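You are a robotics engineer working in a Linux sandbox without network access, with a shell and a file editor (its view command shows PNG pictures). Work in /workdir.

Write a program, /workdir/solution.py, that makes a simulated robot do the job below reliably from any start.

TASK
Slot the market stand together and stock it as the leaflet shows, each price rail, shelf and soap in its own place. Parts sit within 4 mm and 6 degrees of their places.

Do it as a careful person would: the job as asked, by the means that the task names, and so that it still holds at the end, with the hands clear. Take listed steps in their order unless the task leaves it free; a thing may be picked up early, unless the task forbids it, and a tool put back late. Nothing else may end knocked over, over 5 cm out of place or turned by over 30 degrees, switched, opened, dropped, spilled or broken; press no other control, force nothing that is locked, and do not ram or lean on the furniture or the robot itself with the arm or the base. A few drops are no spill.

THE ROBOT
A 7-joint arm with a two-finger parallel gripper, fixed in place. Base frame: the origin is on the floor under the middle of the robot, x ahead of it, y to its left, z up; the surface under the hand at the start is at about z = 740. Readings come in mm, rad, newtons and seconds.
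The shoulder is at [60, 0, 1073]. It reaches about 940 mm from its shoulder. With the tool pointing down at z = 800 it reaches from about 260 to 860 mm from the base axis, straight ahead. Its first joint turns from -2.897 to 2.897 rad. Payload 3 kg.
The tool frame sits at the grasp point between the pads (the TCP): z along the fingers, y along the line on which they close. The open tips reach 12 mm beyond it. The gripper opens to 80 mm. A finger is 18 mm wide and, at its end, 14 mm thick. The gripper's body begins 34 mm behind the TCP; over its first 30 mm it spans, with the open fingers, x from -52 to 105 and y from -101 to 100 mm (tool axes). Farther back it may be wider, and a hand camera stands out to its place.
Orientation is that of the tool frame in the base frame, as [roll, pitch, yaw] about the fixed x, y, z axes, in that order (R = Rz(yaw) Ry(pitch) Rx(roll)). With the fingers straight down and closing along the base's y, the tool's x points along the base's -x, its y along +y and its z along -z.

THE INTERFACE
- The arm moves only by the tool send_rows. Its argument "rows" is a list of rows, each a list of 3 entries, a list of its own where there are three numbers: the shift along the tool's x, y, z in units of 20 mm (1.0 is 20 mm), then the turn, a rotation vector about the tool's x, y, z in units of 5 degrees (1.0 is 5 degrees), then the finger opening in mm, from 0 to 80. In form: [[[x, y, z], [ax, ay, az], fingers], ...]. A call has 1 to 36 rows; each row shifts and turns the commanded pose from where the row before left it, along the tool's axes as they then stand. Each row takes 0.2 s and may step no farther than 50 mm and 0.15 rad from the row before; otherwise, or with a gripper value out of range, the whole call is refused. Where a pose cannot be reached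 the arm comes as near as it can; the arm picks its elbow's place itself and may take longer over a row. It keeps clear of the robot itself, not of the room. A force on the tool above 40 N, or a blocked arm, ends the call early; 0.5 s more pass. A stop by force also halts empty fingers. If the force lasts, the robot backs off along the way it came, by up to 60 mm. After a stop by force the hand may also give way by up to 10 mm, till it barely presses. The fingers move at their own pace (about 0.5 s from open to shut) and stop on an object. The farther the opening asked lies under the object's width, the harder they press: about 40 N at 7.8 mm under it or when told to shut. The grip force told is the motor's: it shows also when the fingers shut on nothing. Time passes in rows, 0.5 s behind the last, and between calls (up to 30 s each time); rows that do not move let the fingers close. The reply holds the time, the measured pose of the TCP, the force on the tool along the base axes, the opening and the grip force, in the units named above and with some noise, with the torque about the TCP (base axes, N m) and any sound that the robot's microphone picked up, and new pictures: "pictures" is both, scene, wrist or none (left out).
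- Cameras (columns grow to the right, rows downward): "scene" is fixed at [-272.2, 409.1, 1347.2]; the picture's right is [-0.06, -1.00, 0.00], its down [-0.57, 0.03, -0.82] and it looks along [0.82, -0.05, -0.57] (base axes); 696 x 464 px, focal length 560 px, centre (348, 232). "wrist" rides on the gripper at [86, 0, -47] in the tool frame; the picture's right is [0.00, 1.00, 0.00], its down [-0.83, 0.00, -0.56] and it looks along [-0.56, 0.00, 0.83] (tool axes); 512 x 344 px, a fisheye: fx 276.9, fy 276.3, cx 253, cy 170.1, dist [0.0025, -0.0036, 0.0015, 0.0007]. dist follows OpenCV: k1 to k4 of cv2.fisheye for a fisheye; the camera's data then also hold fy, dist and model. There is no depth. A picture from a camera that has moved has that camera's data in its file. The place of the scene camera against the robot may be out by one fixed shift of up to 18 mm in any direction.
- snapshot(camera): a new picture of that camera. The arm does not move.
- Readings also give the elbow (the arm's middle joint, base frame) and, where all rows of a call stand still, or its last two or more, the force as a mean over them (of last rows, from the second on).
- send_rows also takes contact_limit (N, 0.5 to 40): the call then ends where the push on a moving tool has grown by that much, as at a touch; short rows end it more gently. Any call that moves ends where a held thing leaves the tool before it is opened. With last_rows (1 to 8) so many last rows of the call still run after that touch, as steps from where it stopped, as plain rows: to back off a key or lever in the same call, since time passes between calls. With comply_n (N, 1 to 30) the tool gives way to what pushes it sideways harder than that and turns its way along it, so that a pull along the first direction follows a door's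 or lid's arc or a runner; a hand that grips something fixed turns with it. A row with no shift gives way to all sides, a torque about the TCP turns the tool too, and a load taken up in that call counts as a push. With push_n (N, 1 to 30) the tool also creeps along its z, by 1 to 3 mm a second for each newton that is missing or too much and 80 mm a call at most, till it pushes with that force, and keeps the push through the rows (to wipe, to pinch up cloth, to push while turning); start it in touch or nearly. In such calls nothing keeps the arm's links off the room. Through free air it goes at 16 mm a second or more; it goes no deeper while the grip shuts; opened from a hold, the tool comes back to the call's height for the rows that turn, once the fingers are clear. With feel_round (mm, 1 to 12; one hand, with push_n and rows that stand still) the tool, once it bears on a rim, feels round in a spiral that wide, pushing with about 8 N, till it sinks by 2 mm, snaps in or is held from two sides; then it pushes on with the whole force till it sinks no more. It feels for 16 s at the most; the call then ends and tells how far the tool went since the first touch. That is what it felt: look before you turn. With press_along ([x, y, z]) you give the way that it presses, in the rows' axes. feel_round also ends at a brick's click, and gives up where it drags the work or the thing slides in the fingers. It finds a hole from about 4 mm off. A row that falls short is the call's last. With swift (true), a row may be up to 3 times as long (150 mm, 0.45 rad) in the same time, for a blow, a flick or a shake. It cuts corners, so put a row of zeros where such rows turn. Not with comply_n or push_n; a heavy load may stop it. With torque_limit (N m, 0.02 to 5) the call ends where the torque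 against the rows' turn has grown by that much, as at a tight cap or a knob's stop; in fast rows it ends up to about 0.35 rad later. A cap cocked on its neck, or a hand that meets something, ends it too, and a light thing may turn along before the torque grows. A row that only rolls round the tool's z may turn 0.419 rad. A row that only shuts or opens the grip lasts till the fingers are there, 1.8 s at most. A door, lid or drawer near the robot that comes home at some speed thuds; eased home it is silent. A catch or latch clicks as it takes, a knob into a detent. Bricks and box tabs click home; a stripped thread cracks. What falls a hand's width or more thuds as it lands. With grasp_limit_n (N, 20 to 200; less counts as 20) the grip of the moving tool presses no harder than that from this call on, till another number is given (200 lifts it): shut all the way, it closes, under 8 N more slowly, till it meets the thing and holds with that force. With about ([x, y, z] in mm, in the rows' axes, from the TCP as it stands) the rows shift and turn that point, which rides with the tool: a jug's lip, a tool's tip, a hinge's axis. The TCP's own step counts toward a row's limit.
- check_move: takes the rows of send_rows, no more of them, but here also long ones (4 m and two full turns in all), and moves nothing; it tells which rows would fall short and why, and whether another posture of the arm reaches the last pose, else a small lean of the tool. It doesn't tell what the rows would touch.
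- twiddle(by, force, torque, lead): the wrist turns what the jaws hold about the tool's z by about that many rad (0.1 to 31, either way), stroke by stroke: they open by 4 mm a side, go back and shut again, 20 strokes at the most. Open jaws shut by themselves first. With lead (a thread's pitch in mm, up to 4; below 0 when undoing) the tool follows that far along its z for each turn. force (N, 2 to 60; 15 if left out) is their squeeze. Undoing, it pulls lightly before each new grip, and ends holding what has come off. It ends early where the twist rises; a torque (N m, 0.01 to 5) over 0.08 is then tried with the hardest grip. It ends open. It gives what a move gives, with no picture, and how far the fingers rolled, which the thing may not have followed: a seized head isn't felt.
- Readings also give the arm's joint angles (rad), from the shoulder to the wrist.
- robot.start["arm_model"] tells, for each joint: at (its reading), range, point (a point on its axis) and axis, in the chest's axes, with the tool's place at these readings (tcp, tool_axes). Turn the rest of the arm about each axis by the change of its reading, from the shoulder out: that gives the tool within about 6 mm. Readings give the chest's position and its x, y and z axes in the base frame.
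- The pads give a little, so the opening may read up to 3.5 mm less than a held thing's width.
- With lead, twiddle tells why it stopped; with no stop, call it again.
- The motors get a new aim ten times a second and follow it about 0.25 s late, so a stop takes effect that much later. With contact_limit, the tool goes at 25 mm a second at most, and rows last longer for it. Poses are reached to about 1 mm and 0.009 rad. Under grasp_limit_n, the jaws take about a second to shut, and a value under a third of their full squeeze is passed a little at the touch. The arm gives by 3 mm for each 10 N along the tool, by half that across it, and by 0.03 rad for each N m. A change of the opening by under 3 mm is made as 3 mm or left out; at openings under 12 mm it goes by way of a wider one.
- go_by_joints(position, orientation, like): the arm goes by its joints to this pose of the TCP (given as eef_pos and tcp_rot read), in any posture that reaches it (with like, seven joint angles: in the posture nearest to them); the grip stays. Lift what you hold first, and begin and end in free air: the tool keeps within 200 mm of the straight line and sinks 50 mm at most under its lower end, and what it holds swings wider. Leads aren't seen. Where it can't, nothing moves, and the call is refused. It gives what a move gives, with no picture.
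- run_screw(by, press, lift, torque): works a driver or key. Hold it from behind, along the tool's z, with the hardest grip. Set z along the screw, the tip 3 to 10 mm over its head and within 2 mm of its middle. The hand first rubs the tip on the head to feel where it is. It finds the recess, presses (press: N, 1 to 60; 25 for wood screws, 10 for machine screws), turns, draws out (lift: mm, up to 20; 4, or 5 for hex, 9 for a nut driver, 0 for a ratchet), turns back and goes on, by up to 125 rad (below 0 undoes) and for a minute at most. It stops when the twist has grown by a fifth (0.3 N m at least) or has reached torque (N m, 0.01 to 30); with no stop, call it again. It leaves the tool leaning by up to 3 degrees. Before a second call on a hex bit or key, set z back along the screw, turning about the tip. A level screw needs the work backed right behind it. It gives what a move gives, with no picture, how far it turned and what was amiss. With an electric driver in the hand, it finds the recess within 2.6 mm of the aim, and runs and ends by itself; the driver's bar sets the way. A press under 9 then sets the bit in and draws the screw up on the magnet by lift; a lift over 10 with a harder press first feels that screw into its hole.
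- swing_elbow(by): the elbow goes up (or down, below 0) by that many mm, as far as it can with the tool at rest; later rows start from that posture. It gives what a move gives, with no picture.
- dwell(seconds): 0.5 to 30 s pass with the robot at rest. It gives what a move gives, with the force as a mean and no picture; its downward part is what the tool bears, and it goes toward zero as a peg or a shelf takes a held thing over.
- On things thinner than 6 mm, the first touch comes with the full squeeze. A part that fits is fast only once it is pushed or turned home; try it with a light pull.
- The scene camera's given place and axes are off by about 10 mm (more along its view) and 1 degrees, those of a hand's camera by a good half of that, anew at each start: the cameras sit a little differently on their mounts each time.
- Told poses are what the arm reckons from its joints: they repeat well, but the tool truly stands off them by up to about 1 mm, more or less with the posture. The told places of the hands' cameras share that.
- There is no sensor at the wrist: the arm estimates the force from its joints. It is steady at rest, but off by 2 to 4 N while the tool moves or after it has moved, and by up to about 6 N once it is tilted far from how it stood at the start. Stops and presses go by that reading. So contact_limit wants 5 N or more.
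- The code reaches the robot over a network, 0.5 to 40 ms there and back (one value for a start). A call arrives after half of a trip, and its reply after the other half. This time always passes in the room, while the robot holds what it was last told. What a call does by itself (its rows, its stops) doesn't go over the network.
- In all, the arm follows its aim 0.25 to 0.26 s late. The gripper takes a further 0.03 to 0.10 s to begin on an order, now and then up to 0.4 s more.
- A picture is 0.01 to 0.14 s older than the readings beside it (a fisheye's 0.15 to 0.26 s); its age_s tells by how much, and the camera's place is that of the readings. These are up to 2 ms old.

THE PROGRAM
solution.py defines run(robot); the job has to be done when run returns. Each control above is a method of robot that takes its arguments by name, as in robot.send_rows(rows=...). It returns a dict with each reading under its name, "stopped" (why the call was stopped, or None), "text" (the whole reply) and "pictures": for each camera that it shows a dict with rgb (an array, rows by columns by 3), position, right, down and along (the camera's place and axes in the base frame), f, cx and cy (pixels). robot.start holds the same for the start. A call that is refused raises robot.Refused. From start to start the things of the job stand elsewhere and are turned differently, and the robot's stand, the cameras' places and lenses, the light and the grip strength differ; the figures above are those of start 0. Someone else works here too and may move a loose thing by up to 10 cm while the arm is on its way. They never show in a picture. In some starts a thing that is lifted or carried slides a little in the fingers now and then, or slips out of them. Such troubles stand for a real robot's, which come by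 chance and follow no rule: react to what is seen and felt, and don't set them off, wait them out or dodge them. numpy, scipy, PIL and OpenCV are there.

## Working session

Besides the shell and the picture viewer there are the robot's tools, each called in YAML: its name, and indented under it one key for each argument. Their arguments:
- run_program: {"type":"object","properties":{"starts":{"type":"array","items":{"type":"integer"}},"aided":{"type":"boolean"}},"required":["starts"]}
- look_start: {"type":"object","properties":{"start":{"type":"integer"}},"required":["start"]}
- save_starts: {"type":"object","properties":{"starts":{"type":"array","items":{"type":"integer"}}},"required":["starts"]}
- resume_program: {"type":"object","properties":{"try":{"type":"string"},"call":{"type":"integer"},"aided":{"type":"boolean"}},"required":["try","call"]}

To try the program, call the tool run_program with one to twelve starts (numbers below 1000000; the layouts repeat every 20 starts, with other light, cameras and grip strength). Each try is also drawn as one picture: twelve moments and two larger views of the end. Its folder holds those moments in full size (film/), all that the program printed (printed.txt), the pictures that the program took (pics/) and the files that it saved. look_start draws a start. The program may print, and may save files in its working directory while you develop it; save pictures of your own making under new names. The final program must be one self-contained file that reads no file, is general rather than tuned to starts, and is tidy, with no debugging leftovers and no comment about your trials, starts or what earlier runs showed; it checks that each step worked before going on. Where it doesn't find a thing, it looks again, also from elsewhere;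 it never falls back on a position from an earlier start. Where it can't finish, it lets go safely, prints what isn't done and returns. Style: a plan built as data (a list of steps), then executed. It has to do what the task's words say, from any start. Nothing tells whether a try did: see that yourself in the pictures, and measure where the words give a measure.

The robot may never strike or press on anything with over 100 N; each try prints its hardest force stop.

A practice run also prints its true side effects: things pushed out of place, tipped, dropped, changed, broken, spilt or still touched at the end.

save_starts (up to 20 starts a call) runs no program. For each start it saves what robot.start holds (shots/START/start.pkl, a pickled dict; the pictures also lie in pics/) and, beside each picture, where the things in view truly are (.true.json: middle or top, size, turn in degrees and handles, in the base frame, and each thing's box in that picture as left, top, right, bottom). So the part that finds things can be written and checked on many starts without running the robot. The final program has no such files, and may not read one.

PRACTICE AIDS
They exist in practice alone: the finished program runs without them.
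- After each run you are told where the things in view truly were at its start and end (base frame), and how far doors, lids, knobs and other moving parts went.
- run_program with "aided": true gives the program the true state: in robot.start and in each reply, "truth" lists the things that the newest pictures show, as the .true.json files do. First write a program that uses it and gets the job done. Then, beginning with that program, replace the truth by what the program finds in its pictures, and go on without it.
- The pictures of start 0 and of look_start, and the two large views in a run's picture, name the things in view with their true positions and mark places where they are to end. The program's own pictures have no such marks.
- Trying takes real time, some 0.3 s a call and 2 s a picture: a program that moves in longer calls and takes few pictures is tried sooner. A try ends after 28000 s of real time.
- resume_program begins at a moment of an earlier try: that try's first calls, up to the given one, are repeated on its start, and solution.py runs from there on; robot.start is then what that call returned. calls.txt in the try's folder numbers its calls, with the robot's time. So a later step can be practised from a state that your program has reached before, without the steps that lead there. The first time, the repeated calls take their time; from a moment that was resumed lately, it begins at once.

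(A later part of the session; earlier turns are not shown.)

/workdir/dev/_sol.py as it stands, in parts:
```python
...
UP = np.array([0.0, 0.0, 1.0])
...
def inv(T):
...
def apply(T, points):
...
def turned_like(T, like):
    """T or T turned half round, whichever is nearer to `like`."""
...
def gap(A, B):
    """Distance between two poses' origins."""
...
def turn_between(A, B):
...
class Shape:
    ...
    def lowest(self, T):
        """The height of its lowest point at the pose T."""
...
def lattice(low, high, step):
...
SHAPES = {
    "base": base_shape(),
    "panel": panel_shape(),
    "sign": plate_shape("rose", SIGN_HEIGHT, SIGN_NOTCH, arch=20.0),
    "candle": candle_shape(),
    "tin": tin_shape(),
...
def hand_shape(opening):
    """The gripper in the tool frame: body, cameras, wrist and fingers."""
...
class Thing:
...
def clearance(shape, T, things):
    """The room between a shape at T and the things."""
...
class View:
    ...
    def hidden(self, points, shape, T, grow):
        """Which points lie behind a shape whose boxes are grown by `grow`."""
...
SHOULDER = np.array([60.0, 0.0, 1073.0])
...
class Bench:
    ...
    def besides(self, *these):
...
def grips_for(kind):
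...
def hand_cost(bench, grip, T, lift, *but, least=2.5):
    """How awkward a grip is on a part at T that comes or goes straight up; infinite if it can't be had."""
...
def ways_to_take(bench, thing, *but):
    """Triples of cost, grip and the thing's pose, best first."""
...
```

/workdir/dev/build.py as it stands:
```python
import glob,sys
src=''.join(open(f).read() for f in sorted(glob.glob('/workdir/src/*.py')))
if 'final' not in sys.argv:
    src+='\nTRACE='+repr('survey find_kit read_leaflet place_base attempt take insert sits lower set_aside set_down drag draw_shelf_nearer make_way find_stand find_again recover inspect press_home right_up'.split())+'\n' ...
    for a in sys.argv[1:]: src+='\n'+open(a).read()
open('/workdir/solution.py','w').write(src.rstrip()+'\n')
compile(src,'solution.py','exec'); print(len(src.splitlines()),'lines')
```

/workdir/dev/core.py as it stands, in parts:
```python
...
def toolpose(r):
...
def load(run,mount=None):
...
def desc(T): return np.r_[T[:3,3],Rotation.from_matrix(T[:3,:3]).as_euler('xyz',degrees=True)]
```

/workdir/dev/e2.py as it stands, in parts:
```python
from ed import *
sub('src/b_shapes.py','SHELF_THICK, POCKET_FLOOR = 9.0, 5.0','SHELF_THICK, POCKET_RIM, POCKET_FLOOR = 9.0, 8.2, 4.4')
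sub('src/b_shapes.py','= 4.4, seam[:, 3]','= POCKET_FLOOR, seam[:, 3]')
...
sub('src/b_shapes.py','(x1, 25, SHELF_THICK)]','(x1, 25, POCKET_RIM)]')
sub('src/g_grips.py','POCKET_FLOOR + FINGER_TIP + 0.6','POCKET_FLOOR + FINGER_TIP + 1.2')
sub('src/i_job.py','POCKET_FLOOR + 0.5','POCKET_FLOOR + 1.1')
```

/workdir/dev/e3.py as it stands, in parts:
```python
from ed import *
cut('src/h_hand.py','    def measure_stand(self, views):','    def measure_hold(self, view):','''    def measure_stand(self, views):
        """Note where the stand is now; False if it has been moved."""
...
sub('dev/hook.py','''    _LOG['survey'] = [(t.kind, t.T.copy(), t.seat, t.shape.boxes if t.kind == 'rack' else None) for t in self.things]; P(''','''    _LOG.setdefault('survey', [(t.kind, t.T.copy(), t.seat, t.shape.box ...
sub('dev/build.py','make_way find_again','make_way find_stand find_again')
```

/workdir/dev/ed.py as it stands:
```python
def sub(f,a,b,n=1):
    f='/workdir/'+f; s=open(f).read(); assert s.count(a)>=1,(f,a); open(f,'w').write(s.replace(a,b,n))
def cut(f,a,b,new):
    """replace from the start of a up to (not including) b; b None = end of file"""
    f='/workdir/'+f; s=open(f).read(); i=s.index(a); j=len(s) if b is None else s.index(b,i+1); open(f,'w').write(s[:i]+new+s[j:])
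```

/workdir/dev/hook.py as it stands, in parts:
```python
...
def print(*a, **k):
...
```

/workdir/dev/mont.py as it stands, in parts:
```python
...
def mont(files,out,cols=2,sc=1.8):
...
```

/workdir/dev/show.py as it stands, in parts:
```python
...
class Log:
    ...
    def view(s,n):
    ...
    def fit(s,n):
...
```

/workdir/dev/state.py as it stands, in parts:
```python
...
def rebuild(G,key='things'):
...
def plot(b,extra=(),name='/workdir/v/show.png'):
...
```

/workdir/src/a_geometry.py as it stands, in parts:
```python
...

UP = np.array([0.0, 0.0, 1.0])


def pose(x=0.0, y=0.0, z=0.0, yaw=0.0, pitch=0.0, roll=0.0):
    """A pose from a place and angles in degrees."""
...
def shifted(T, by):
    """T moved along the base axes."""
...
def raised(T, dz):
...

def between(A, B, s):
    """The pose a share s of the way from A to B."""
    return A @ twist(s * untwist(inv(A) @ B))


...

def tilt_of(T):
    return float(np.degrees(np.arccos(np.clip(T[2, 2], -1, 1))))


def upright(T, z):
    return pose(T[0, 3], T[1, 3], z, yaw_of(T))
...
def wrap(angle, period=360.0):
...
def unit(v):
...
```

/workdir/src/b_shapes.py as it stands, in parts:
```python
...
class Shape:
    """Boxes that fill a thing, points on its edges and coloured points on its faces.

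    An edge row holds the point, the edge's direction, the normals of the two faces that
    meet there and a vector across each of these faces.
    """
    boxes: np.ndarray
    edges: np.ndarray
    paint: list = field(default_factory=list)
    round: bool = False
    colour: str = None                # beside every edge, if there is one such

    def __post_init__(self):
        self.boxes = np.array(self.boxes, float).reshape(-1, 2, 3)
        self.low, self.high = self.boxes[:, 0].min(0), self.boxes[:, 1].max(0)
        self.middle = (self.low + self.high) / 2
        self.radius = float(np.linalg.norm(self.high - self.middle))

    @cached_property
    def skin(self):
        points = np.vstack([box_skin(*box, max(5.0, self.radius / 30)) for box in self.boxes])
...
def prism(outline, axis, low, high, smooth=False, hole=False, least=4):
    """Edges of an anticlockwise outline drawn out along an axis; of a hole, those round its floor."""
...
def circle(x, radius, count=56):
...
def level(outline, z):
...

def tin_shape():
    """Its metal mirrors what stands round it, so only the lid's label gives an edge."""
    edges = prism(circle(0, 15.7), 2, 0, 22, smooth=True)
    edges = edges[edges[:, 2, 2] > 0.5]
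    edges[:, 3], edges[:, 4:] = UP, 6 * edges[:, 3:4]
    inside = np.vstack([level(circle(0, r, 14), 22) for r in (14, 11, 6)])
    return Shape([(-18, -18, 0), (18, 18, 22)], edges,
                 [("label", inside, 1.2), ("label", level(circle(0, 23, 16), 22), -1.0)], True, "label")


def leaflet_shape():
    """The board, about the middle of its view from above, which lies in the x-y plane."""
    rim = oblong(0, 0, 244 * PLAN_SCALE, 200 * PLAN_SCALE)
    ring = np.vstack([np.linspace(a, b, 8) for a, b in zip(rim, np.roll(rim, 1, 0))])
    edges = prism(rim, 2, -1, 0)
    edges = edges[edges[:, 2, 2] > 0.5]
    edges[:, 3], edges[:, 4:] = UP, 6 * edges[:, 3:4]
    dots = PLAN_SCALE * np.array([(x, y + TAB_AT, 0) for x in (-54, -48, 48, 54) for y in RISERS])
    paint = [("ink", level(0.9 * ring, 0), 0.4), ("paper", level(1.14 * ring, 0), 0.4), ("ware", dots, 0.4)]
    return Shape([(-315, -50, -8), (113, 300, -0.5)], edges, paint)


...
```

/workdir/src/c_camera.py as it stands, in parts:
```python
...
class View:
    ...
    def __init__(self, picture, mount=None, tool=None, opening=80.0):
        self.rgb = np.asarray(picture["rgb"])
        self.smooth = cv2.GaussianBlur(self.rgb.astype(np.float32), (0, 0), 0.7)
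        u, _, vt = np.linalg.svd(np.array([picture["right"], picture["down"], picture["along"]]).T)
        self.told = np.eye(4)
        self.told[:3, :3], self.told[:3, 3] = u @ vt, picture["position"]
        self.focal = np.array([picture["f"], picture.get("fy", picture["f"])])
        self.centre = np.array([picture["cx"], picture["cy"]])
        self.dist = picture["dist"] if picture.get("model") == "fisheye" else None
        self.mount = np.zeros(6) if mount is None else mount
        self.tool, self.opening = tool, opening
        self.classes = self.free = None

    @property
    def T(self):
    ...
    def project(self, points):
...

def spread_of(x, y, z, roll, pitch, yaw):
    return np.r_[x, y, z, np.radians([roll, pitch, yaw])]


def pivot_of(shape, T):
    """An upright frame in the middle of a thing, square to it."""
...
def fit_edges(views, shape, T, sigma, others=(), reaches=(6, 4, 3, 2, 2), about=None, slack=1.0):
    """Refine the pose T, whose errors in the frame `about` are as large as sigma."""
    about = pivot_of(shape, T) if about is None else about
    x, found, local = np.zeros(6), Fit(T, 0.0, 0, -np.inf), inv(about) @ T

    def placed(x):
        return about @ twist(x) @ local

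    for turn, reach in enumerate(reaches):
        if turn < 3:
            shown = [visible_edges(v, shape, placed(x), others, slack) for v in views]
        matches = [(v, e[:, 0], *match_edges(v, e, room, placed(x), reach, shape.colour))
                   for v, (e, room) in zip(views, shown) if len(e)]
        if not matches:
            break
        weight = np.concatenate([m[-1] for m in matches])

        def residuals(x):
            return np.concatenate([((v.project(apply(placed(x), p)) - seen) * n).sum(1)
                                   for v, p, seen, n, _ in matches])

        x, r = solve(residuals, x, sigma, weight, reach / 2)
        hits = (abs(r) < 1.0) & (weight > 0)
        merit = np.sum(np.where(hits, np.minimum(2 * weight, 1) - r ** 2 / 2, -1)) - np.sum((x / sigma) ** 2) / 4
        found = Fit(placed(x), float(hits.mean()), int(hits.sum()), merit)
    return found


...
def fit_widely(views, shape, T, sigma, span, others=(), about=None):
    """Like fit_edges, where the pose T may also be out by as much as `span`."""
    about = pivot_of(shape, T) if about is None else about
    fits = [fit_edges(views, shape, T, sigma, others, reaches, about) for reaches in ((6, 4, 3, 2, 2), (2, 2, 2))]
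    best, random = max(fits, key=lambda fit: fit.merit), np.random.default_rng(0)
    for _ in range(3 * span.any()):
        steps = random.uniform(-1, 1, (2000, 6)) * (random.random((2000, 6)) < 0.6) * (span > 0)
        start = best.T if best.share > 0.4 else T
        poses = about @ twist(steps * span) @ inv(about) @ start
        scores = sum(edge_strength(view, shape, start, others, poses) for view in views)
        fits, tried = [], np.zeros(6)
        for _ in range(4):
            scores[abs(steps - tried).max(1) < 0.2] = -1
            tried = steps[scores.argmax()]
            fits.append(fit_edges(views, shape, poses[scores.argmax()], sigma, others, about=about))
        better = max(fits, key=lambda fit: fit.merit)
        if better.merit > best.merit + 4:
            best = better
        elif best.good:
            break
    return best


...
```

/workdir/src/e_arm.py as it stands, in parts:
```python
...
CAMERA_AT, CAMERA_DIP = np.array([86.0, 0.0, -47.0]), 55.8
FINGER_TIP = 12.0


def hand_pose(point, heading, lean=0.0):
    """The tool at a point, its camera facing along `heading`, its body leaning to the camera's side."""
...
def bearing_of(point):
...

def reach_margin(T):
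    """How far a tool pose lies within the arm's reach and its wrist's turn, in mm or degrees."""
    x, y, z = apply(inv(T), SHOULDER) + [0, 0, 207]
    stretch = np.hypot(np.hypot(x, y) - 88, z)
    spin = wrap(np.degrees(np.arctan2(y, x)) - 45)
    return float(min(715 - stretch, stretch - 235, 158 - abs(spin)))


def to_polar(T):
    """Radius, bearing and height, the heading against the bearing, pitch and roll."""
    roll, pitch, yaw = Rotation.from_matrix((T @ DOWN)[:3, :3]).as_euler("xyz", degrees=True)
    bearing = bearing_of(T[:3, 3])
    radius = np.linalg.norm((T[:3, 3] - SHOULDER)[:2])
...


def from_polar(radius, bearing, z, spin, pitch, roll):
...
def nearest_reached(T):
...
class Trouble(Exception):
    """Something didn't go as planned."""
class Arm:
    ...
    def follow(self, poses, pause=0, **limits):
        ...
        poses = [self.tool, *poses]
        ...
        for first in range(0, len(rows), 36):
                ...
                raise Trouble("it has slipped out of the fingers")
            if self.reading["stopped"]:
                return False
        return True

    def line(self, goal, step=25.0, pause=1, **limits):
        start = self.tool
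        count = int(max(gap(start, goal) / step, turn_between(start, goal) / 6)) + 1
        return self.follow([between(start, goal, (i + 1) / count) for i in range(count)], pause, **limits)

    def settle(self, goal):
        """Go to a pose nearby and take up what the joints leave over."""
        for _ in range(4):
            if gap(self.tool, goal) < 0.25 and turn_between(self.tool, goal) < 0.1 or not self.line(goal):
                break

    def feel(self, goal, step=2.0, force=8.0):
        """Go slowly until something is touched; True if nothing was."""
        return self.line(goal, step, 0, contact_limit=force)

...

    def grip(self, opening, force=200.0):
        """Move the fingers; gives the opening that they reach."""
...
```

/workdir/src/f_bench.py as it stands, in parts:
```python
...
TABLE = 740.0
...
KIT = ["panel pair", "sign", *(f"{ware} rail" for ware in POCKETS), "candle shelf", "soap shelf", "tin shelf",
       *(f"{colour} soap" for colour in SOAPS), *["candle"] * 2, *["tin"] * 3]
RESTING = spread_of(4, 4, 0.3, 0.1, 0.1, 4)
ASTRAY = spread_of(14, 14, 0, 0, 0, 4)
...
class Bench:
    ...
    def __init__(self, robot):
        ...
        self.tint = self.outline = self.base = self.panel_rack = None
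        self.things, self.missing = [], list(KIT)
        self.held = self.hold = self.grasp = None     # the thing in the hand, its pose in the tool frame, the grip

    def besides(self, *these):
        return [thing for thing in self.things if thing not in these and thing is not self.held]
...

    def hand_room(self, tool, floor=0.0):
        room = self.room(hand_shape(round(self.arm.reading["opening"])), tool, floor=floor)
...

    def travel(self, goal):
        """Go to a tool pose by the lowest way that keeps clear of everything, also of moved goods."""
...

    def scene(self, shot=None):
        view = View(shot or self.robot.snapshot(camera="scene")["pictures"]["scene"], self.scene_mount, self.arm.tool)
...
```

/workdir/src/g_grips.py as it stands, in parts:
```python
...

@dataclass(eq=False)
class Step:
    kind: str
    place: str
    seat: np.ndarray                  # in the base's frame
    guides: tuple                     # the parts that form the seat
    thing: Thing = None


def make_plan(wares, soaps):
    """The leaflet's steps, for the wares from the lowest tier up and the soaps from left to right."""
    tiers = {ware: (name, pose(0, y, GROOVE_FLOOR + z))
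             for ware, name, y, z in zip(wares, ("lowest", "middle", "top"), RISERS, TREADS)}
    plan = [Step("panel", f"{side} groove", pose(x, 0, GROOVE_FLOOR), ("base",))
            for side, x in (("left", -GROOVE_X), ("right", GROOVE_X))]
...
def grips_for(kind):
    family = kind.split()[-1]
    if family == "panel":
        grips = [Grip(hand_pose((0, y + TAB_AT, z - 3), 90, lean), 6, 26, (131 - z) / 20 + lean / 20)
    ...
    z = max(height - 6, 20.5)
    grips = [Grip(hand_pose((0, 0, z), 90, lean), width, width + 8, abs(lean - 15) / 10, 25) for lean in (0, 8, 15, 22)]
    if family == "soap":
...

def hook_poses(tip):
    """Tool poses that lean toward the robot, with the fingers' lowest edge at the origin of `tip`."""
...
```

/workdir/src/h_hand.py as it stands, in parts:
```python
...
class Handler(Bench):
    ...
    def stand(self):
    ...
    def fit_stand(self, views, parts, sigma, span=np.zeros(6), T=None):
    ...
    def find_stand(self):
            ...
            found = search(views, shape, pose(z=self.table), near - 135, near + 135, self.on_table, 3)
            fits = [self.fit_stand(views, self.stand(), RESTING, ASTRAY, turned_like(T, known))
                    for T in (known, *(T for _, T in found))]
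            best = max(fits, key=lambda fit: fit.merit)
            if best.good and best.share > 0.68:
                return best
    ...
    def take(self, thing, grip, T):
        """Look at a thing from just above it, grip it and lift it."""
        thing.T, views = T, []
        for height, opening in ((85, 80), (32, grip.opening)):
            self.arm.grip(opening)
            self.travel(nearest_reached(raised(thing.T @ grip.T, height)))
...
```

```bash
cd /workdir/dev; cat > e4.py <<'EOF'
from ed import *
# variants and trust
sub('src/b_shapes.py','''    colour: str = None                # beside every edge, if there is one such
''','''    colour: str = None                # beside every edge, if there is one such
    variants: tuple = ()              # shapes with other edges, where the light decides which ones show
''')
cut('src/b_shapes.py','def tin_shape():','def leaflet_shape','''def disc(radius, z):
    """The edge round a flat patch of colour that faces up."""
    edges = prism(circle(0, radius), 2, 0, z, smooth=True)
    edges = edges[edges[:, 2, 2] > 0.5]
    edges[:, 3], edges[:, 4:] = UP, 6 * edges[:, 3:4]
    return edges


def tin_shape():
    """Its metal mirrors what is round it; so the label shows, or the lid in a glare, and at times the body."""
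    box, label, body = [(-18, -18, 0), (18, 18, 22.5)], disc(16.05, 22.7), prism(circle(0, 17.6), 2, 0.8, 21, smooth=True)
    inside = np.vstack([level(circle(0, r, 14), 22) for r in (14, 11, 6)])
    variants = (Shape(box, label, colour="label"), Shape(box, disc(17.7, 21.6), colour="label"),
                Shape(box, np.vstack([label, body[body[:, 2, 2] < 0.5]])))
    return Shape(box, label, [("label", inside, 1.2), ("label", level(circle(0, 23, 16), 22), -1.0)],
                 True, "label", variants)


''')
sub('src/c_camera.py','''        self.classes = self.free = None
''','''        self.classes = self.free = None
        self.trust = 0.3 if self.dist is None else 1.0        # the scene camera sees less finely
''')
sub('src/c_camera.py','''    about = pivot_of(shape, T) if about is None else about
    x, found''','''    if shape.variants:
        return best_of(fit_edges(views, variant, T, sigma, others, reaches, about) for variant in shape.variants)
    about = pivot_of(shape, T) if about is None else about
    x, found''')
sub('src/c_camera.py','''        weight = np.concatenate([m[-1] for m in matches])

        def residuals(x):
            return np.concatenate([((v.project(apply(placed''','''        weight = np.concatenate([m[-1] for m in matches])
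        trust = np.concatenate([np.full(len(m[1]), m[0].trust) for m in matches])

        def residuals(x):
            return np.concatenate([((v.project(apply(placed''')
sub('src/c_camera.py','''merit = np.sum(np.where(hits, np.minimum(2 * weight, 1) - r ** 2 / 2, -1)) - np.sum((x / sigma) ** 2) / 4''',
'''merit = trust @ np.where(hits, np.minimum(2 * weight, 1) - r ** 2 / 2, -1) - np.sum((x / sigma) ** 2) / 4''')
sub('src/c_camera.py','''def spread_of(''','''def best_of(fits):
    return max(fits, key=lambda fit: fit.merit)


def spread_of(''')
sub('src/c_camera.py','''    fits = [fit_edges(views, shape, T, sigma, others, reaches, about) for reaches in ((6, 4, 3, 2, 2), (2, 2, 2))]
    best, random = max(fits, key=lambda fit: fit.merit), np.random.default_rng(0)
''','''    best = best_of(fit_edges(views, shape, T, sigma, others, reaches, about) for reaches in ((6, 4, 3, 2, 2), (2, 2, 2)))
    random = np.random.default_rng(0)
''')
sub('src/c_camera.py','better = max(fits, key=lambda fit: fit.merit)','better = best_of(fits)')
sub('src/h_hand.py','''            fits = [self.fit_stand(views, self.stand(), RESTING, ASTRAY, turned_like(T, known))
                    for T in (known, *(T for _, T in found))]
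            best = max(fits, key=lambda fit: fit.merit)
''','''            best = best_of(self.fit_stand(views, self.stand(), RESTING, ASTRAY, turned_like(T, known))
                           for T in (known, *(T for _, T in found)))
''')
# posture
sub('src/e_arm.py','''            if self.reading["stopped"]:
                return False
        return True
''','''            if self.reading["stopped"]:
                return False
        if rows and "push_n" not in limits and gap(self.tool, poses[-1]) > 12:
            raise Trouble("the arm fell short")
        return True

    @property
    def twisted(self):
        """Whether the elbow or the wrist has wandered to one side."""
        return max(abs(self.reading["joint angles"][2]), abs(self.reading["joint angles"][4]) / 1.5) > 0.7

    def untwist_at(self, goal):
        """Go to a pose in free air with the elbow up and the wrist straight."""
        like = [float(np.radians(bearing_of(goal[:3, 3]))), 0.0, 0.0, 2.1, 0.0, 1.0, 0.0]
        angles = Rotation.from_matrix(goal[:3, :3]).as_euler("xyz")
        with suppress(self.robot.Refused):
            self.reading = self.robot.go_by_joints(position=goal[:3, 3].tolist(), orientation=angles.tolist(), like=like)
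''')
sub('src/f_bench.py','''    def scene(self, shot''','''    def straighten_arm(self):
        """Bring a wandered elbow back, at a place where this barely moves the hand."""
        if self.arm.twisted:
            goal = from_polar(490, to_polar(self.arm.tool)[1], TABLE + 390, 0, 0, 0)
            with suppress(Trouble):
                self.travel(goal)
            self.arm.untwist_at(goal)

    def scene(self, shot''')
sub('src/h_hand.py','''        thing.T, views = T, []
''','''        thing.T, views = T, []
        self.straighten_arm()
''')
sub('dev/build.py','make_way find_stand','make_way straighten_arm find_stand')
EOF
python e4.py; cat > t35.py <<'EOF'
from state import *
import glob,collections
R=collections.defaultdict(list); Q=[]
for run in ['012_start%d'%s for s in (25,29,34,35,36,37,39,42)]:
    G=Log(run); last=None
    for n,f in enumerate(G.L['fits']):
        if not f['hand']: 
            if f['name']!='stand': last=None
            if f['name']=='tin' and f['share']>.45 and f['sigma'][0]==4:
                f,shape,views,others=G.fit(n); r=fit_widely(views,shape,f['T0'],f['sigma'],f['span'],others); Q.append((round(r.share,2),r.count,round(f['share'],2),run[-2:],n))
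            continue
        if last is None: last=nom=f['T0']
        f,shape,views,others=G.fit(n)
        r=fit_widely(views,shape,last,f['sigma'],f['span'],others,np.eye(4))
        if r.good: last=r.T
        R[f['name'].split()[-1]].append((round(gap(nom,last),1),round(turn_between(nom,last),1),round(r.share,2),r.count,run[-2:],n))
for k,v in R.items():
    v=sorted(v,reverse=True); print(k,len(v),'median',v[len(v)//2],'min share',min(x[2] for x in v)); print('   ',v[:6])
print([q for q in sorted(Q) if q[1]>20][:25])
EOF
python t35.py
```

```text
panel 34 median (1.4, 0.5, 0.9, 397, '36', 11) min share 0.7
    [(17.4, 0.2, 0.92, 342, '34', 11), (17.2, 0.4, 0.92, 338, '34', 13), (12.3, 0.3, 0.83, 265, '29', 5), (12.0, 0.4, 0.85, 282, '29', 3), (3.8, 1.0, 0.88, 216, '37', 3), (3.3, 0.8, 0.91, 221, '37', 5)]
sign 24 median (1.2, 0.5, 0.98, 258, '36', 19) min share 0.83
    [(2.2, 0.3, 0.87, 212, '25', 32), (2.0, 0.4, 0.95, 283, '42', 19), (1.9, 0.3, 0.93, 267, '29', 72), (1.8, 0.2, 0.89, 261, '29', 70), (1.7, 0.3, 0.94, 237, '34', 19), (1.7, 0.2, 0.87, 261, '25', 83)]
rail 48 median (1.1, 0.7, 0.83, 157, '36', 32) min share 0.67
    [(13.2, 2.6, 0.76, 192, '34', 87), (13.0, 2.2, 0.78, 196, '34', 85), (2.4, 0.3, 0.75, 187, '25', 51), (2.2, 0.6, 0.82, 230, '29', 30), (2.1, 0.3, 0.87, 247, '29', 38), (2.0, 1.9, 0.8, 233, '34', 32)]
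shelf 48 median (0.8, 0.7, 0.9, 241, '42', 54) min share 0.78
    [(1.7, 1.8, 0.78, 266, '35', 51), (1.5, 1.0, 0.93, 258, '39', 57), (1.5, 0.7, 0.89, 295, '42', 46), (1.5, 0.4, 0.91, 279, '25', 59), (1.5, 0.3, 0.91, 303, '39', 67), (1.4, 0.8, 0.96, 319, '42', 48)]
candle 32 median (1.2, 1.5, 0.8, 76, '29', 80) min share 0.62
    [(2.3, 2.3, 0.85, 87, '25', 91), (2.2, 3.0, 0.93, 101, '42', 86), (2.2, 2.4, 0.9, 98, '42', 88), (2.0, 2.5, 0.91, 74, '37', 89), (1.9, 2.3, 0.84, 64, '37', 87), (1.9, 1.5, 0.9, 92, '34', 136)]
soap 49 median (1.1, 0.6, 1.0, 52, '35', 115) min share 0.62
    [(2.1, 2.1, 0.97, 111, '42', 104), (2.0, 1.0, 0.83, 91, '42', 96), (1.9, 2.5, 0.96, 108, '34', 150), (1.9, 2.2, 0.97, 111, '42', 102), (1.9, 0.8, 0.99, 78, '37', 113), (1.7, 1.6, 0.89, 72, '29', 96)]
tin 46 median (1.8, 0.1, 0.91, 52, '37', 138) min share 0.76
    [(11.5, 0.0, 0.8, 36, '37', 160), (3.5, 0.4, 0.8, 41, '39', 132), (3.3, 1.3, 0.93, 85, '34', 174), (2.8, 0.3, 0.8, 47, '37', 136), (2.6, 0.5, 0.82, 53, '37', 119), (2.4, 2.1, 0.88, 60, '35', 141)]
[(0.5, 56, 0.5, '25', 152), (0.53, 59, 0.53, '37', 149), (0.55, 87, 0.67, '37', 157), (0.68, 62, 0.86, '35', 155), (0.7, 65, 0.84, '35', 148), (0.72, 67, 0.54, '42', 195), (0.73, 41, 0.54, '42', 170), (0.73, 41, 0.64, '37', 148), (0.75, 42, 0.54, '42', 220), (0.75, 42, 0.57, '42', 145), (0.75, 154, 0.77, '39', 127), (0.75, 158, 0.7, '36', 141), (0.76, 71, 0.77, '42', 124), (0.77, 43, 0.54, '42', 132), (0.77, 43, 0.54, '42', 238), (0.77, 63, 0.86, '42', 164), (0.77, 72, 0.75, '36', 132), (0.78, 72, 0.77, '42', 116), (0.78, 87, 0.76, '39', 120), (0.79, 73, 0.8, '35', 137), (0.8, 45, 0.59, '35', 152), (0.8, 74, 0.71, '25', 153), (0.8, 148, 0.88, '42', 125), (0.82, 46, 0.66, '25', 155), (0.82, 67, 0.93, '42', 215)]
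```

```bash
cd /workdir/dev; cat > t36.py <<'EOF'
from state import *
ims=[]
for run in ('012_start40','012_start41','012_start38'):
    G=Log(run); b=rebuild(G); plot(b); ims.append(cv2.imread('/workdir/v/show.png')[100:800,100:800])
    step=next(s for s in b.plan if s.thing is None); goal=b.base.T@step.seat
    for t in b.things:
        if t.kind==step.kind and t.seat is None or t.kind=='sign' and t.seat is None:
            print(run,t.kind,desc(t.T).round(),'takes',len(ways_to_take(b,t)),'puts',[round(hand_cost(b,g,goal,14,t,least=1.),1) for g in grips_for(step.kind)],'r',np.linalg.norm(t.T[:2,3]-SHOULDER[:2]).round())
mont(ims,'/workdir/v/show.png',3,1)
EOF
python t36.py
```

```text
012_start40 candle [801. 439. 741.  -0.  -0.   0.] takes 0 puts [inf, inf, 4.4, 2.2] r 862.0
012_start41 candle [928. 298. 742.   0.   0.   0.] takes 0 puts [inf, inf, 4.7, 2.5] r 918.0
012_start38 sign [ 635. -447.  745.   -0.   -0.  -89.] takes 4 puts [2.0, 1.4] r 728.0
012_start38 tin rail [ 569. -447.  744.    0.   -0.  -89.] takes 0 puts [2.0, 1.4] r 677.0
```

View /workdir/v/show.png

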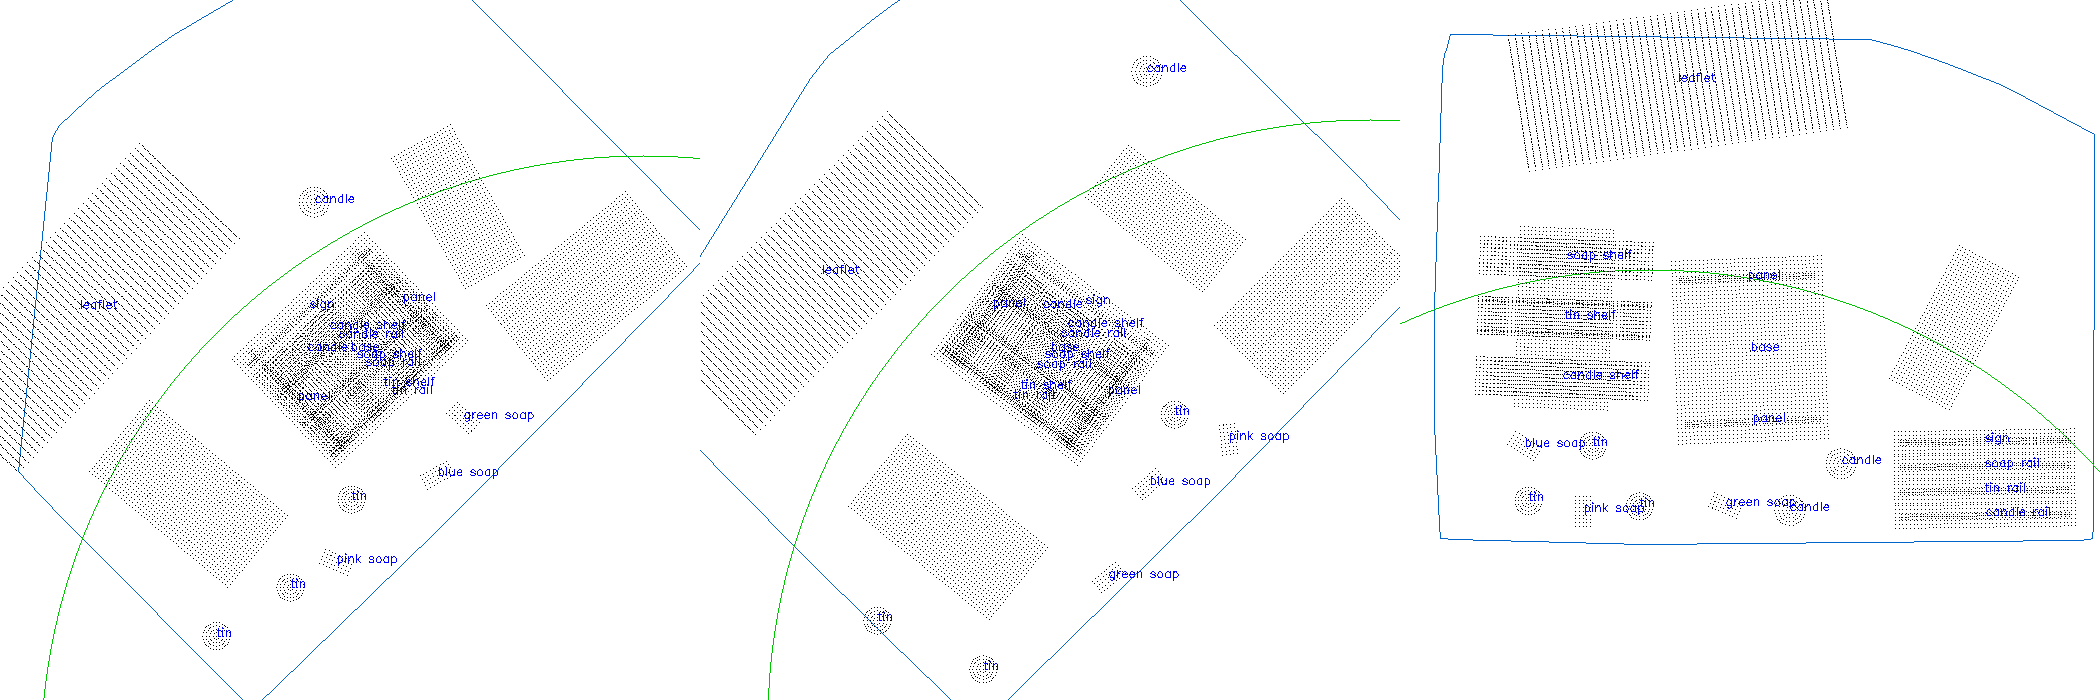

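```bash
cd /workdir
cat > dev/t37.py <<'EOF'
from state import *
import glob
def face(v,T,y,xr,zr,sc=4):
    xs,zs=np.arange(*xr,1/sc),np.arange(*zr,1/sc)[::-1]
    P=np.stack(np.broadcast_arrays(xs[None],y,zs[:,None]),-1)
    uv=v.project(apply(T,P)).astype(np.float32)
    return cv2.remap((255*(v.rgb/255.)**.75).astype(np.uint8)[...,::-1].copy(),uv[...,0],uv[...,1],cv2.INTER_CUBIC)
best={}
for run in ('012_start37','012_start41','012_start38','012_start29'):
    G=Log(run)
    for n,f in enumerate(G.L['fits']):
        if f['hand'] and f['name'].endswith('rail') or not f['hand'] and f['name'].endswith('soap') and f['share']>.8:
            f,shape,views,o=G.fit(n); v=views[-1]; e=apply(inv(f['T']),v.T[:3,3])-shape.middle
            q=abs(e[1])/np.linalg.norm(e)**2; key=(f['name'].split()[-1],np.sign(e[1]))
            if q>best.get(key,(0,))[0]: best[key]=(q,v,f['T'],run,n)
ims=[]
for k,(q,v,T,run,n) in sorted(best.items()):
    print(k,q,run,n)
    ims.append(face(v,T,3*k[1],(-120,120),(-8,42),2) if k[0]=='rail' else face(v,T,9.6*k[1],(-25,25),(-2,48),6))
G=Log('012_start29')
for n,f in enumerate(G.L['fits']):
    if f['name']=='candle' and not f['hand'] and len(f['views'])==2:
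        f,shape,views,o=G.fit(n); ims.append(face(views[-1],f['T'],0,(-25,25),(10,60),6)); break
mont(ims,'/workdir/v/show.png',3,1)
EOF
cd dev; python t37.py
```

```text
('rail', np.float64(-1.0)) 0.0007347944931079222 012_start37 38
('rail', np.float64(1.0)) 0.0005161797837171951 012_start41 30
('soap', np.float64(-1.0)) 0.0066943877301948295 012_start38 2
```

View /workdir/v/show.png

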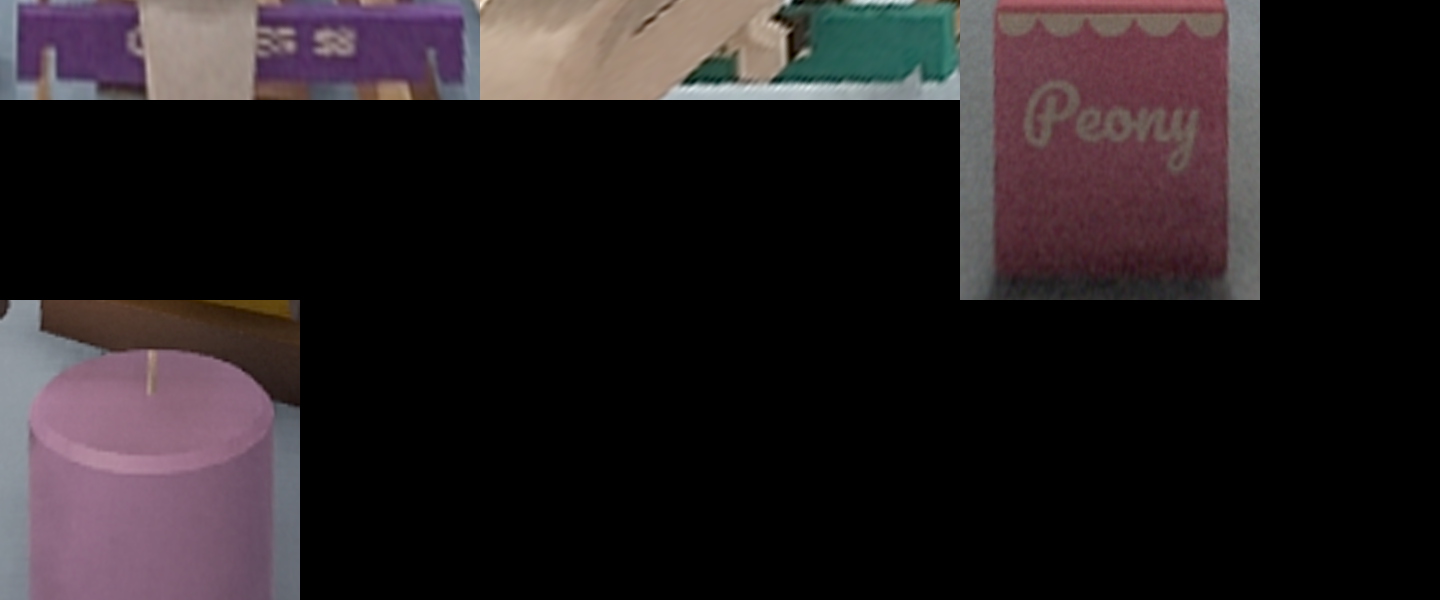

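```bash
cd /workdir/dev; cat > t38.py <<'EOF'
exec(open('t37.py').read().split('best={}')[0])
c=[]
for run in ('012_start37','012_start41','012_start38','012_start29','012_start25','012_start36'):
    G=Log(run); b=rebuild(G)
    for t in b.things:
        if t.family!='rail': continue
        for n,(shot,tool,op,call) in enumerate(G.L['views']):
            if shot.get('model')!='fisheye' or (t.seat is not None and call<300): continue
            e=apply(inv(t.T),shot['position'])-t.shape.middle
            if e[1]>40:
                v=G.view(n); p=apply(t.T,lattice((-40,3.5,12),(40,3.5,24),8)); ok=v.inside(v.project(p))
                for o in b.besides(t): ok&=~v.hidden(p,o.shape,o.T,0)
                if ok.mean()>.7: c.append((e[1]/np.linalg.norm(e)**2,run,n,v,t))
c.sort(key=lambda x:-x[0]); print([(round(x[0],4),x[1],x[2],x[4].kind) for x in c[:6]])
mont([face(v,t.T,3,(-120,120),(-8,42),2) for q,run,n,v,t in c[:4]],'/workdir/v/show.png',2,1)
EOF
python t38.py
```

```text
[(np.float64(0.0007), '012_start38', 25, 'candle rail'), (np.float64(0.0007), '012_start38', 23, 'candle rail'), (np.float64(0.0006), '012_start38', 25, 'tin rail'), (np.float64(0.0005), '012_start38', 23, 'tin rail'), (np.float64(0.0004), '012_start38', 25, 'soap rail'), (np.float64(0.0004), '012_start38', 23, 'soap rail')]
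```

View /workdir/v/show.png

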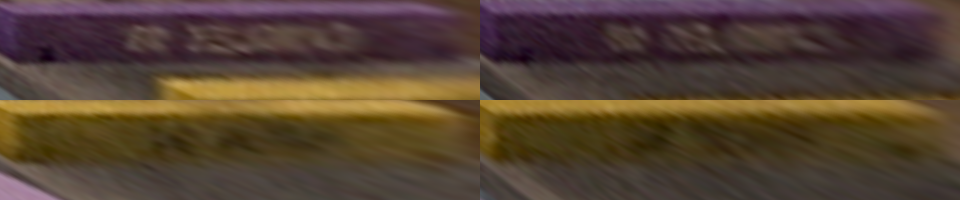

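```bash
cd /workdir; cp -r src dev/src_012; cd dev; cat > e5.py <<'EOF'
from ed import *
# geometry
sub('src/a_geometry.py','''UP = np.array([0.0, 0.0, 1.0])
''','''UP = np.array([0.0, 0.0, 1.0])
QUARTER_TURNS = [np.diag([0, 0, 0, 1.0]) + np.pad(R.round(), (0, 1)) for R in Rotation.create_group("O").as_matrix()]
''')
sub('src/a_geometry.py','''def between(''','''def backed(T, by):
    """T moved back along its own z."""
    return shifted(T, -by * T[:3, 2])


def turned_about(point, turn):
    return shifted(turn, point - apply(turn, point))


def between(''')
sub('src/a_geometry.py','''def tilt_of(T):
    return float(np.degrees(np.arccos(np.clip(T[2, 2], -1, 1))))


''','')
# arm
cut('src/e_arm.py','def reach_margin(T):','def to_polar','''def wrist_of(T):
    """For a tool pose, the middle of the wrist and the wrist's turn."""
    x, y, _ = (SHOULDER - T[:3, 3]) @ T[:3, :3]
    turn = np.arctan2(y, x)
    return apply(T, (88 * np.cos(turn), 88 * np.sin(turn), -207)), np.degrees(turn)


def forearm_slope(wrist):
    """How steeply the forearm rises from the wrist to the elbow, in degrees."""
    stretch = np.linalg.norm(wrist - SHOULDER)
    bend = np.arccos(np.clip((stretch ** 2 + FOREARM ** 2 - UPPER_ARM ** 2) / (2 * stretch * FOREARM), -1, 1))
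    return np.degrees(bend + np.arcsin((SHOULDER[2] - wrist[2]) / stretch))


def forearm_pose(T):
    wrist = wrist_of(T)[0]
    return pose(*wrist, bearing_of(wrist), forearm_slope(wrist) - 90)


def reach_margin(T):
    """How far a tool pose lies within the arm's reach and its wrist's turn and bend, in mm or degrees."""
    wrist, turn = wrist_of(T)
    stretch = np.linalg.norm(wrist - SHOULDER)
    outward = np.degrees(np.arctan2(T[:2, 2] @ unit((wrist - SHOULDER)[:2]), -T[2, 2]))
    bend = 78 - forearm_slope(wrist) - outward
    return float(min(715 - stretch, stretch - 235, 158 - abs(wrap(turn - 45)), 2 * (bend + 24)))


''')
sub('src/e_arm.py','''FINGER_TIP = 12.0
''','''FINGER_TIP, UPPER_ARM, FOREARM = 12.0, 327.0, 393.0
FOREARM_SHAPE = Shape([(-52, -52, -52), (52, 52, 330)], np.zeros((0, 6, 3)))
''')
sub('src/e_arm.py','''    def grip(self, opening''','''    def back_off(self, distance):
        return self.line(nearest_reached(backed(self.tool, distance)), 12.0)

    def grip(self, opening''')
cut('src/f_bench.py','    def hand_room(self','    def travel(','''    def arm_room(self, tool, opening, *but, floor=0.0):
        return min(self.room(hand_shape(round(opening)), tool, *but, floor=floor),
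                   clearance(FOREARM_SHAPE, forearm_pose(tool), self.besides(*but)))

    def hand_room(self, tool, floor=0.0):
        """The room round the arm and what it holds, with the tool at that pose."""
        room = self.arm_room(tool, self.arm.reading["opening"], floor=floor)
        return min(room, self.room(self.held.shape, tool @ self.hold, floor=floor)) if self.held else room

''')
sub('src/f_bench.py','''        self.things, self.missing = [], list(KIT)
''','''        self.things, self.missing = [], list(KIT)
        self.slots = []                               # of the racks, each with its x along it
        self.shunned = []                             # tool poses that have brought trouble
''')
# grips
cut('src/g_grips.py','@dataclass\nclass Grip:','    if family == "panel":','''@dataclass(eq=False)
class Grip:
    T: np.ndarray                     # the tool's pose in the part's frame
    width: float
    opening: float                    # before the grip and after it
    cost: float = 0.0
    least: float = 2.5                # the room that the hand needs


@cache
def usual_grips(kind):
    """Grips from above on a part that is the right way up."""
    family = kind.split()[-1]
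''')
cut('src/g_grips.py','    grips = [Grip(hand_pose((0, 0, z), 90, lean), width','def hook_poses','''    grips = [Grip(hand_pose((0, 0, z), 90, lean), width, width + 8, abs(lean - 15) / 10) for lean in (0, 8, 15, 22)]
    if family == "soap":
        grips += [Grip(hand_pose((0, 0, z), 0, lean), 20, 30, 2) for lean in (0, 15)]
    return grips


# Where else a part can be pinched: the point, the axis along which the fingers close, the width and the opening.
PINCHES = {
    "panel": [((0, 78, 158), 1, 24, 44), *(((0, y, z), 0, 6, 26) for y, z in ((-13, 85), (39, 125), (78, 165)))],
    "rail": [*(((x, 0, 17), 2, 34, 48) for x in (0, 50)), *(((x, 0, 27), 1, 6, 20) for x in (0, 50, 100))],
    "sign": [((87, 0, 37), 2, 73, 80), *(((x, 0, z), 1, 6, 20) for x, z in ((0, 72), (60, 68), (100, 58)))],
    "shelf": [((x, 0, 4.5), 1, 50, 64) for x in (0, 45, 90)],
    "soap": [((0, 0, z), axis, width, width + 10) for z in (18, 32) for axis, width in ((0, 40), (1, 20))],
    "candle": [((0, 0, z), 1, 40, 50) for z in (18, 32)],
    "tin": [((0, 0, z), 1, 36, 46) for z in (12, 20)],
}


@cache
def all_grips(kind):
    """Also the pinches, from each side on which the part may lie and at any lean."""
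    shape, grips = SHAPES[kind], list(usual_grips(kind))
    part = [Thing(kind, shape, np.eye(4))]
    for (point, axis, width, opening), side in itertools.product(PINCHES[kind.split()[-1]], QUARTER_TURNS):
        for lean in range(-45, 46, 15) if side[axis, 1] else ():
            tips = apply(hand_pose((0, 0, 0), 0, lean), [(-9, 0, FINGER_TIP), (9, 0, FINGER_TIP)])
            frame = shifted(side, point)
            T = frame @ hand_pose((0, 0, max(0.0, shape.lowest(inv(frame)) + 0.8 - tips[:, 2].min())), 0, lean)
            if shape.round or clearance(hand_shape(opening), T, part) > -1 and clearance(hand_shape(100), T, part) > 2.5:
                lever = np.linalg.norm(point - shape.middle)
                grips.append(Grip(T, width, opening, 8 + abs(lean) / 15 + lever / 20, -0.5))
    return grips


@cache
def turns_of(kind):
    """The turns about its own upright that leave a part looking the same."""
    step = 15 if SHAPES[kind].round else 360 if kind == "panel" else 180
    return [pose(yaw=turn) for turn in range(0, 360, step)]


def hand_cost(bench, grip, T, least, *but):
    """How awkward a grip is on a part at T; infinite if it can't be had."""
    tool = T @ grip.T
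    if tool[2, 2] > -0.57:
        return np.inf
    reach = min(reach_margin(near) for near in (tool, raised(tool, 35), backed(tool, 32)))
    if reach < 0:
        return np.inf
    cost = 15 / (reach + 4) + 6 * sum(gap(tool, bad) < 12 and turn_between(tool, bad) < 10 for bad in bench.shunned)
    for near in (tool, raised(tool, 6), backed(tool, 20), raised(tool, 40)):
        room = bench.arm_room(near, grip.opening, *but, floor=-3.0)
        if room < least:
            return np.inf
        cost += 8 / (max(room, 0) + 1)
    return cost


class Place:
    """A pose that a thing has or may be given, and what each grip costs there."""

    def __init__(self, bench, thing, T, *ignored, least=2.5):
        self.T, self.poses = T, [T @ turn for turn in turns_of(thing.kind)]
        self.cost = lambda grip, T: hand_cost(bench, grip, T, min(least, grip.least), thing, *ignored)
        self.way = cache(self.best_way)

    def best_way(self, grip):
        """The least cost, and the one of the thing's like poses that has it."""
        return min(((self.cost(grip, T), T) for T in self.poses), key=lambda way: way[0])

    def allows(self, grips):
        return any(self.cost(grip, T) < np.inf for grip in grips for T in self.poses)


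@dataclass
class Move:
    cost: float
    grip: Grip
    start: np.ndarray                 # the part's poses
    end: np.ndarray


def link(start, end, grips):
    """The best move from one place to another; None if there is none."""
    moves = [Move(grip.cost + start.way(grip)[0] + end.way(grip)[0], grip, start.way(grip)[1], end.way(grip)[1])
             for grip in grips if start.way(grip)[0] < np.inf]
    return min((move for move in moves if move.cost < np.inf), key=lambda move: move.cost, default=None)


def route(start, spots, grips, leads_on):
    """The first of the fewest moves, from spot to spot, that end on one which leads on; None if there are none."""
    reached = [(start, None)]
    for _ in range(3):
        sources, reached, left = reached, [], []
        for spot in spots:
            first = next((first or move for source, first in sources
                          for move in [link(source, spot, grips)] if move), None)
            if first is None:
                left.append(spot)
            elif leads_on(spot.T):
                return first
            elif sum(np.allclose(other.T[2], spot.T[2], atol=0.1) for other, _ in reached) < 6:
                reached.append((spot, first))
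        spots = left
    return None


def reachable(kind, T, margin):
    return any(min(reach_margin(T @ grip.T), reach_margin(raised(T @ grip.T, 35))) > margin
               for grip in usual_grips(kind))


''')
EOF
python e5.py; cat > t39.py <<'EOF'
from core import *
import time
for k in ('panel','tin rail','sign','tin shelf','green soap','candle','tin'):
    t=time.time(); g=all_grips(k); print(k,len(usual_grips(k)),len(g),round(time.time()-t,2))
import pickle
L=pickle.load(open('/workdir/runs/012_start36/log.pkl','rb'))
for c in L['calls'][::45]:
    r=c[2]
    if 'eef_pos' in r:
        T=toolpose(r); w=wrist_of(T)[0]; out=np.degrees(np.arctan2(T[:2, 2] @ unit((w - SHOULDER)[:2]), -T[2, 2]))
        print(np.round(r['joint angles'],2),'bend',round(np.radians(78-forearm_slope(w)-out),2),'elbow err',(apply(forearm_pose(T),(0,0,393))-r['elbow']).round())
EOF
python t39.py
```

```text
panel 11 84 0.65
tin rail 2 110 0.23
sign 6 85 0.43
tin shelf 2 86 0.45
green soap 6 186 0.14
candle 4 116 0.01
tin 4 116 0.01
[ 0.15 -0.37  0.    2.41  0.    1.1   0.16] bend 1.1 elbow err [-0. -1. -0.]
[ 0.1   1.23  0.36  0.9   0.13  0.39 -0.7 ] bend 0.34 elbow err [-5. 23.  5.]
[ 0.12  1.26  0.17  0.81  0.14  0.67 -0.66] bend 0.65 elbow err [-1.  8.  3.]
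[ 0.36  0.2   0.12  2.4  -0.04  0.54 -1.23] bend 0.54 elbow err [-4.  7.  1.]
[ 0.25  0.73  0.15  1.77 -0.16  0.66 -1.85] bend 0.65 elbow err [-9. 24.  2.]
[ 0.7   0.65 -0.21  1.68  0.19  0.83  1.2 ] bend 0.82 elbow err [ 15. -26.   3.]
[ 0.43  0.44  0.02  1.58 -0.    1.11 -0.47] bend 1.11 elbow err [-1.  2.  1.]
[ 0.7   1.01  0.36  1.1  -0.35  1.09 -1.31] bend 1.06 elbow err [-30.  23.   7.]
[ 0.47  0.57  0.43  1.92 -0.35  0.72 -1.27] bend 0.69 elbow err [-48.  41.   8.]
[ 0.23  0.3   0.24  2.39 -0.16  0.46 -1.14] bend 0.45 elbow err [-11.  22.   1.]
[-0.28  0.57  0.56  2.45  0.5  -0.14 -1.13] bend -0.16 elbow err [-14.  68.   9.]
[-0.61  0.88  0.76  1.94 -0.32  0.65 -1.65] bend 0.62 elbow err [ -4. 137.  42.]
[ 0.08  0.56  0.53  1.77 -0.34  0.77 -0.04] bend 0.74 elbow err [-33.  56.   9.]
[ 0.1   0.73  0.47  1.55 -0.38  0.96 -0.1 ] bend 0.92 elbow err [-29.  56.  10.]
[ 0.06  0.82  0.45  1.41 -0.39  1.02 -0.18] bend 0.98 elbow err [-22.  55.  11.]
[ 0.16  0.6   0.36  2.02 -0.35  0.35 -0.03] bend 0.33 elbow err [-29.  52.   8.]
[ 0.12  0.64  0.31  1.97 -0.26  0.35 -0.2 ] bend 0.34 elbow err [-21.  48.   6.]
[-0.    0.32  0.35  1.92 -0.12  0.91 -0.4 ] bend 0.91 elbow err [-9. 27.  1.]
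```

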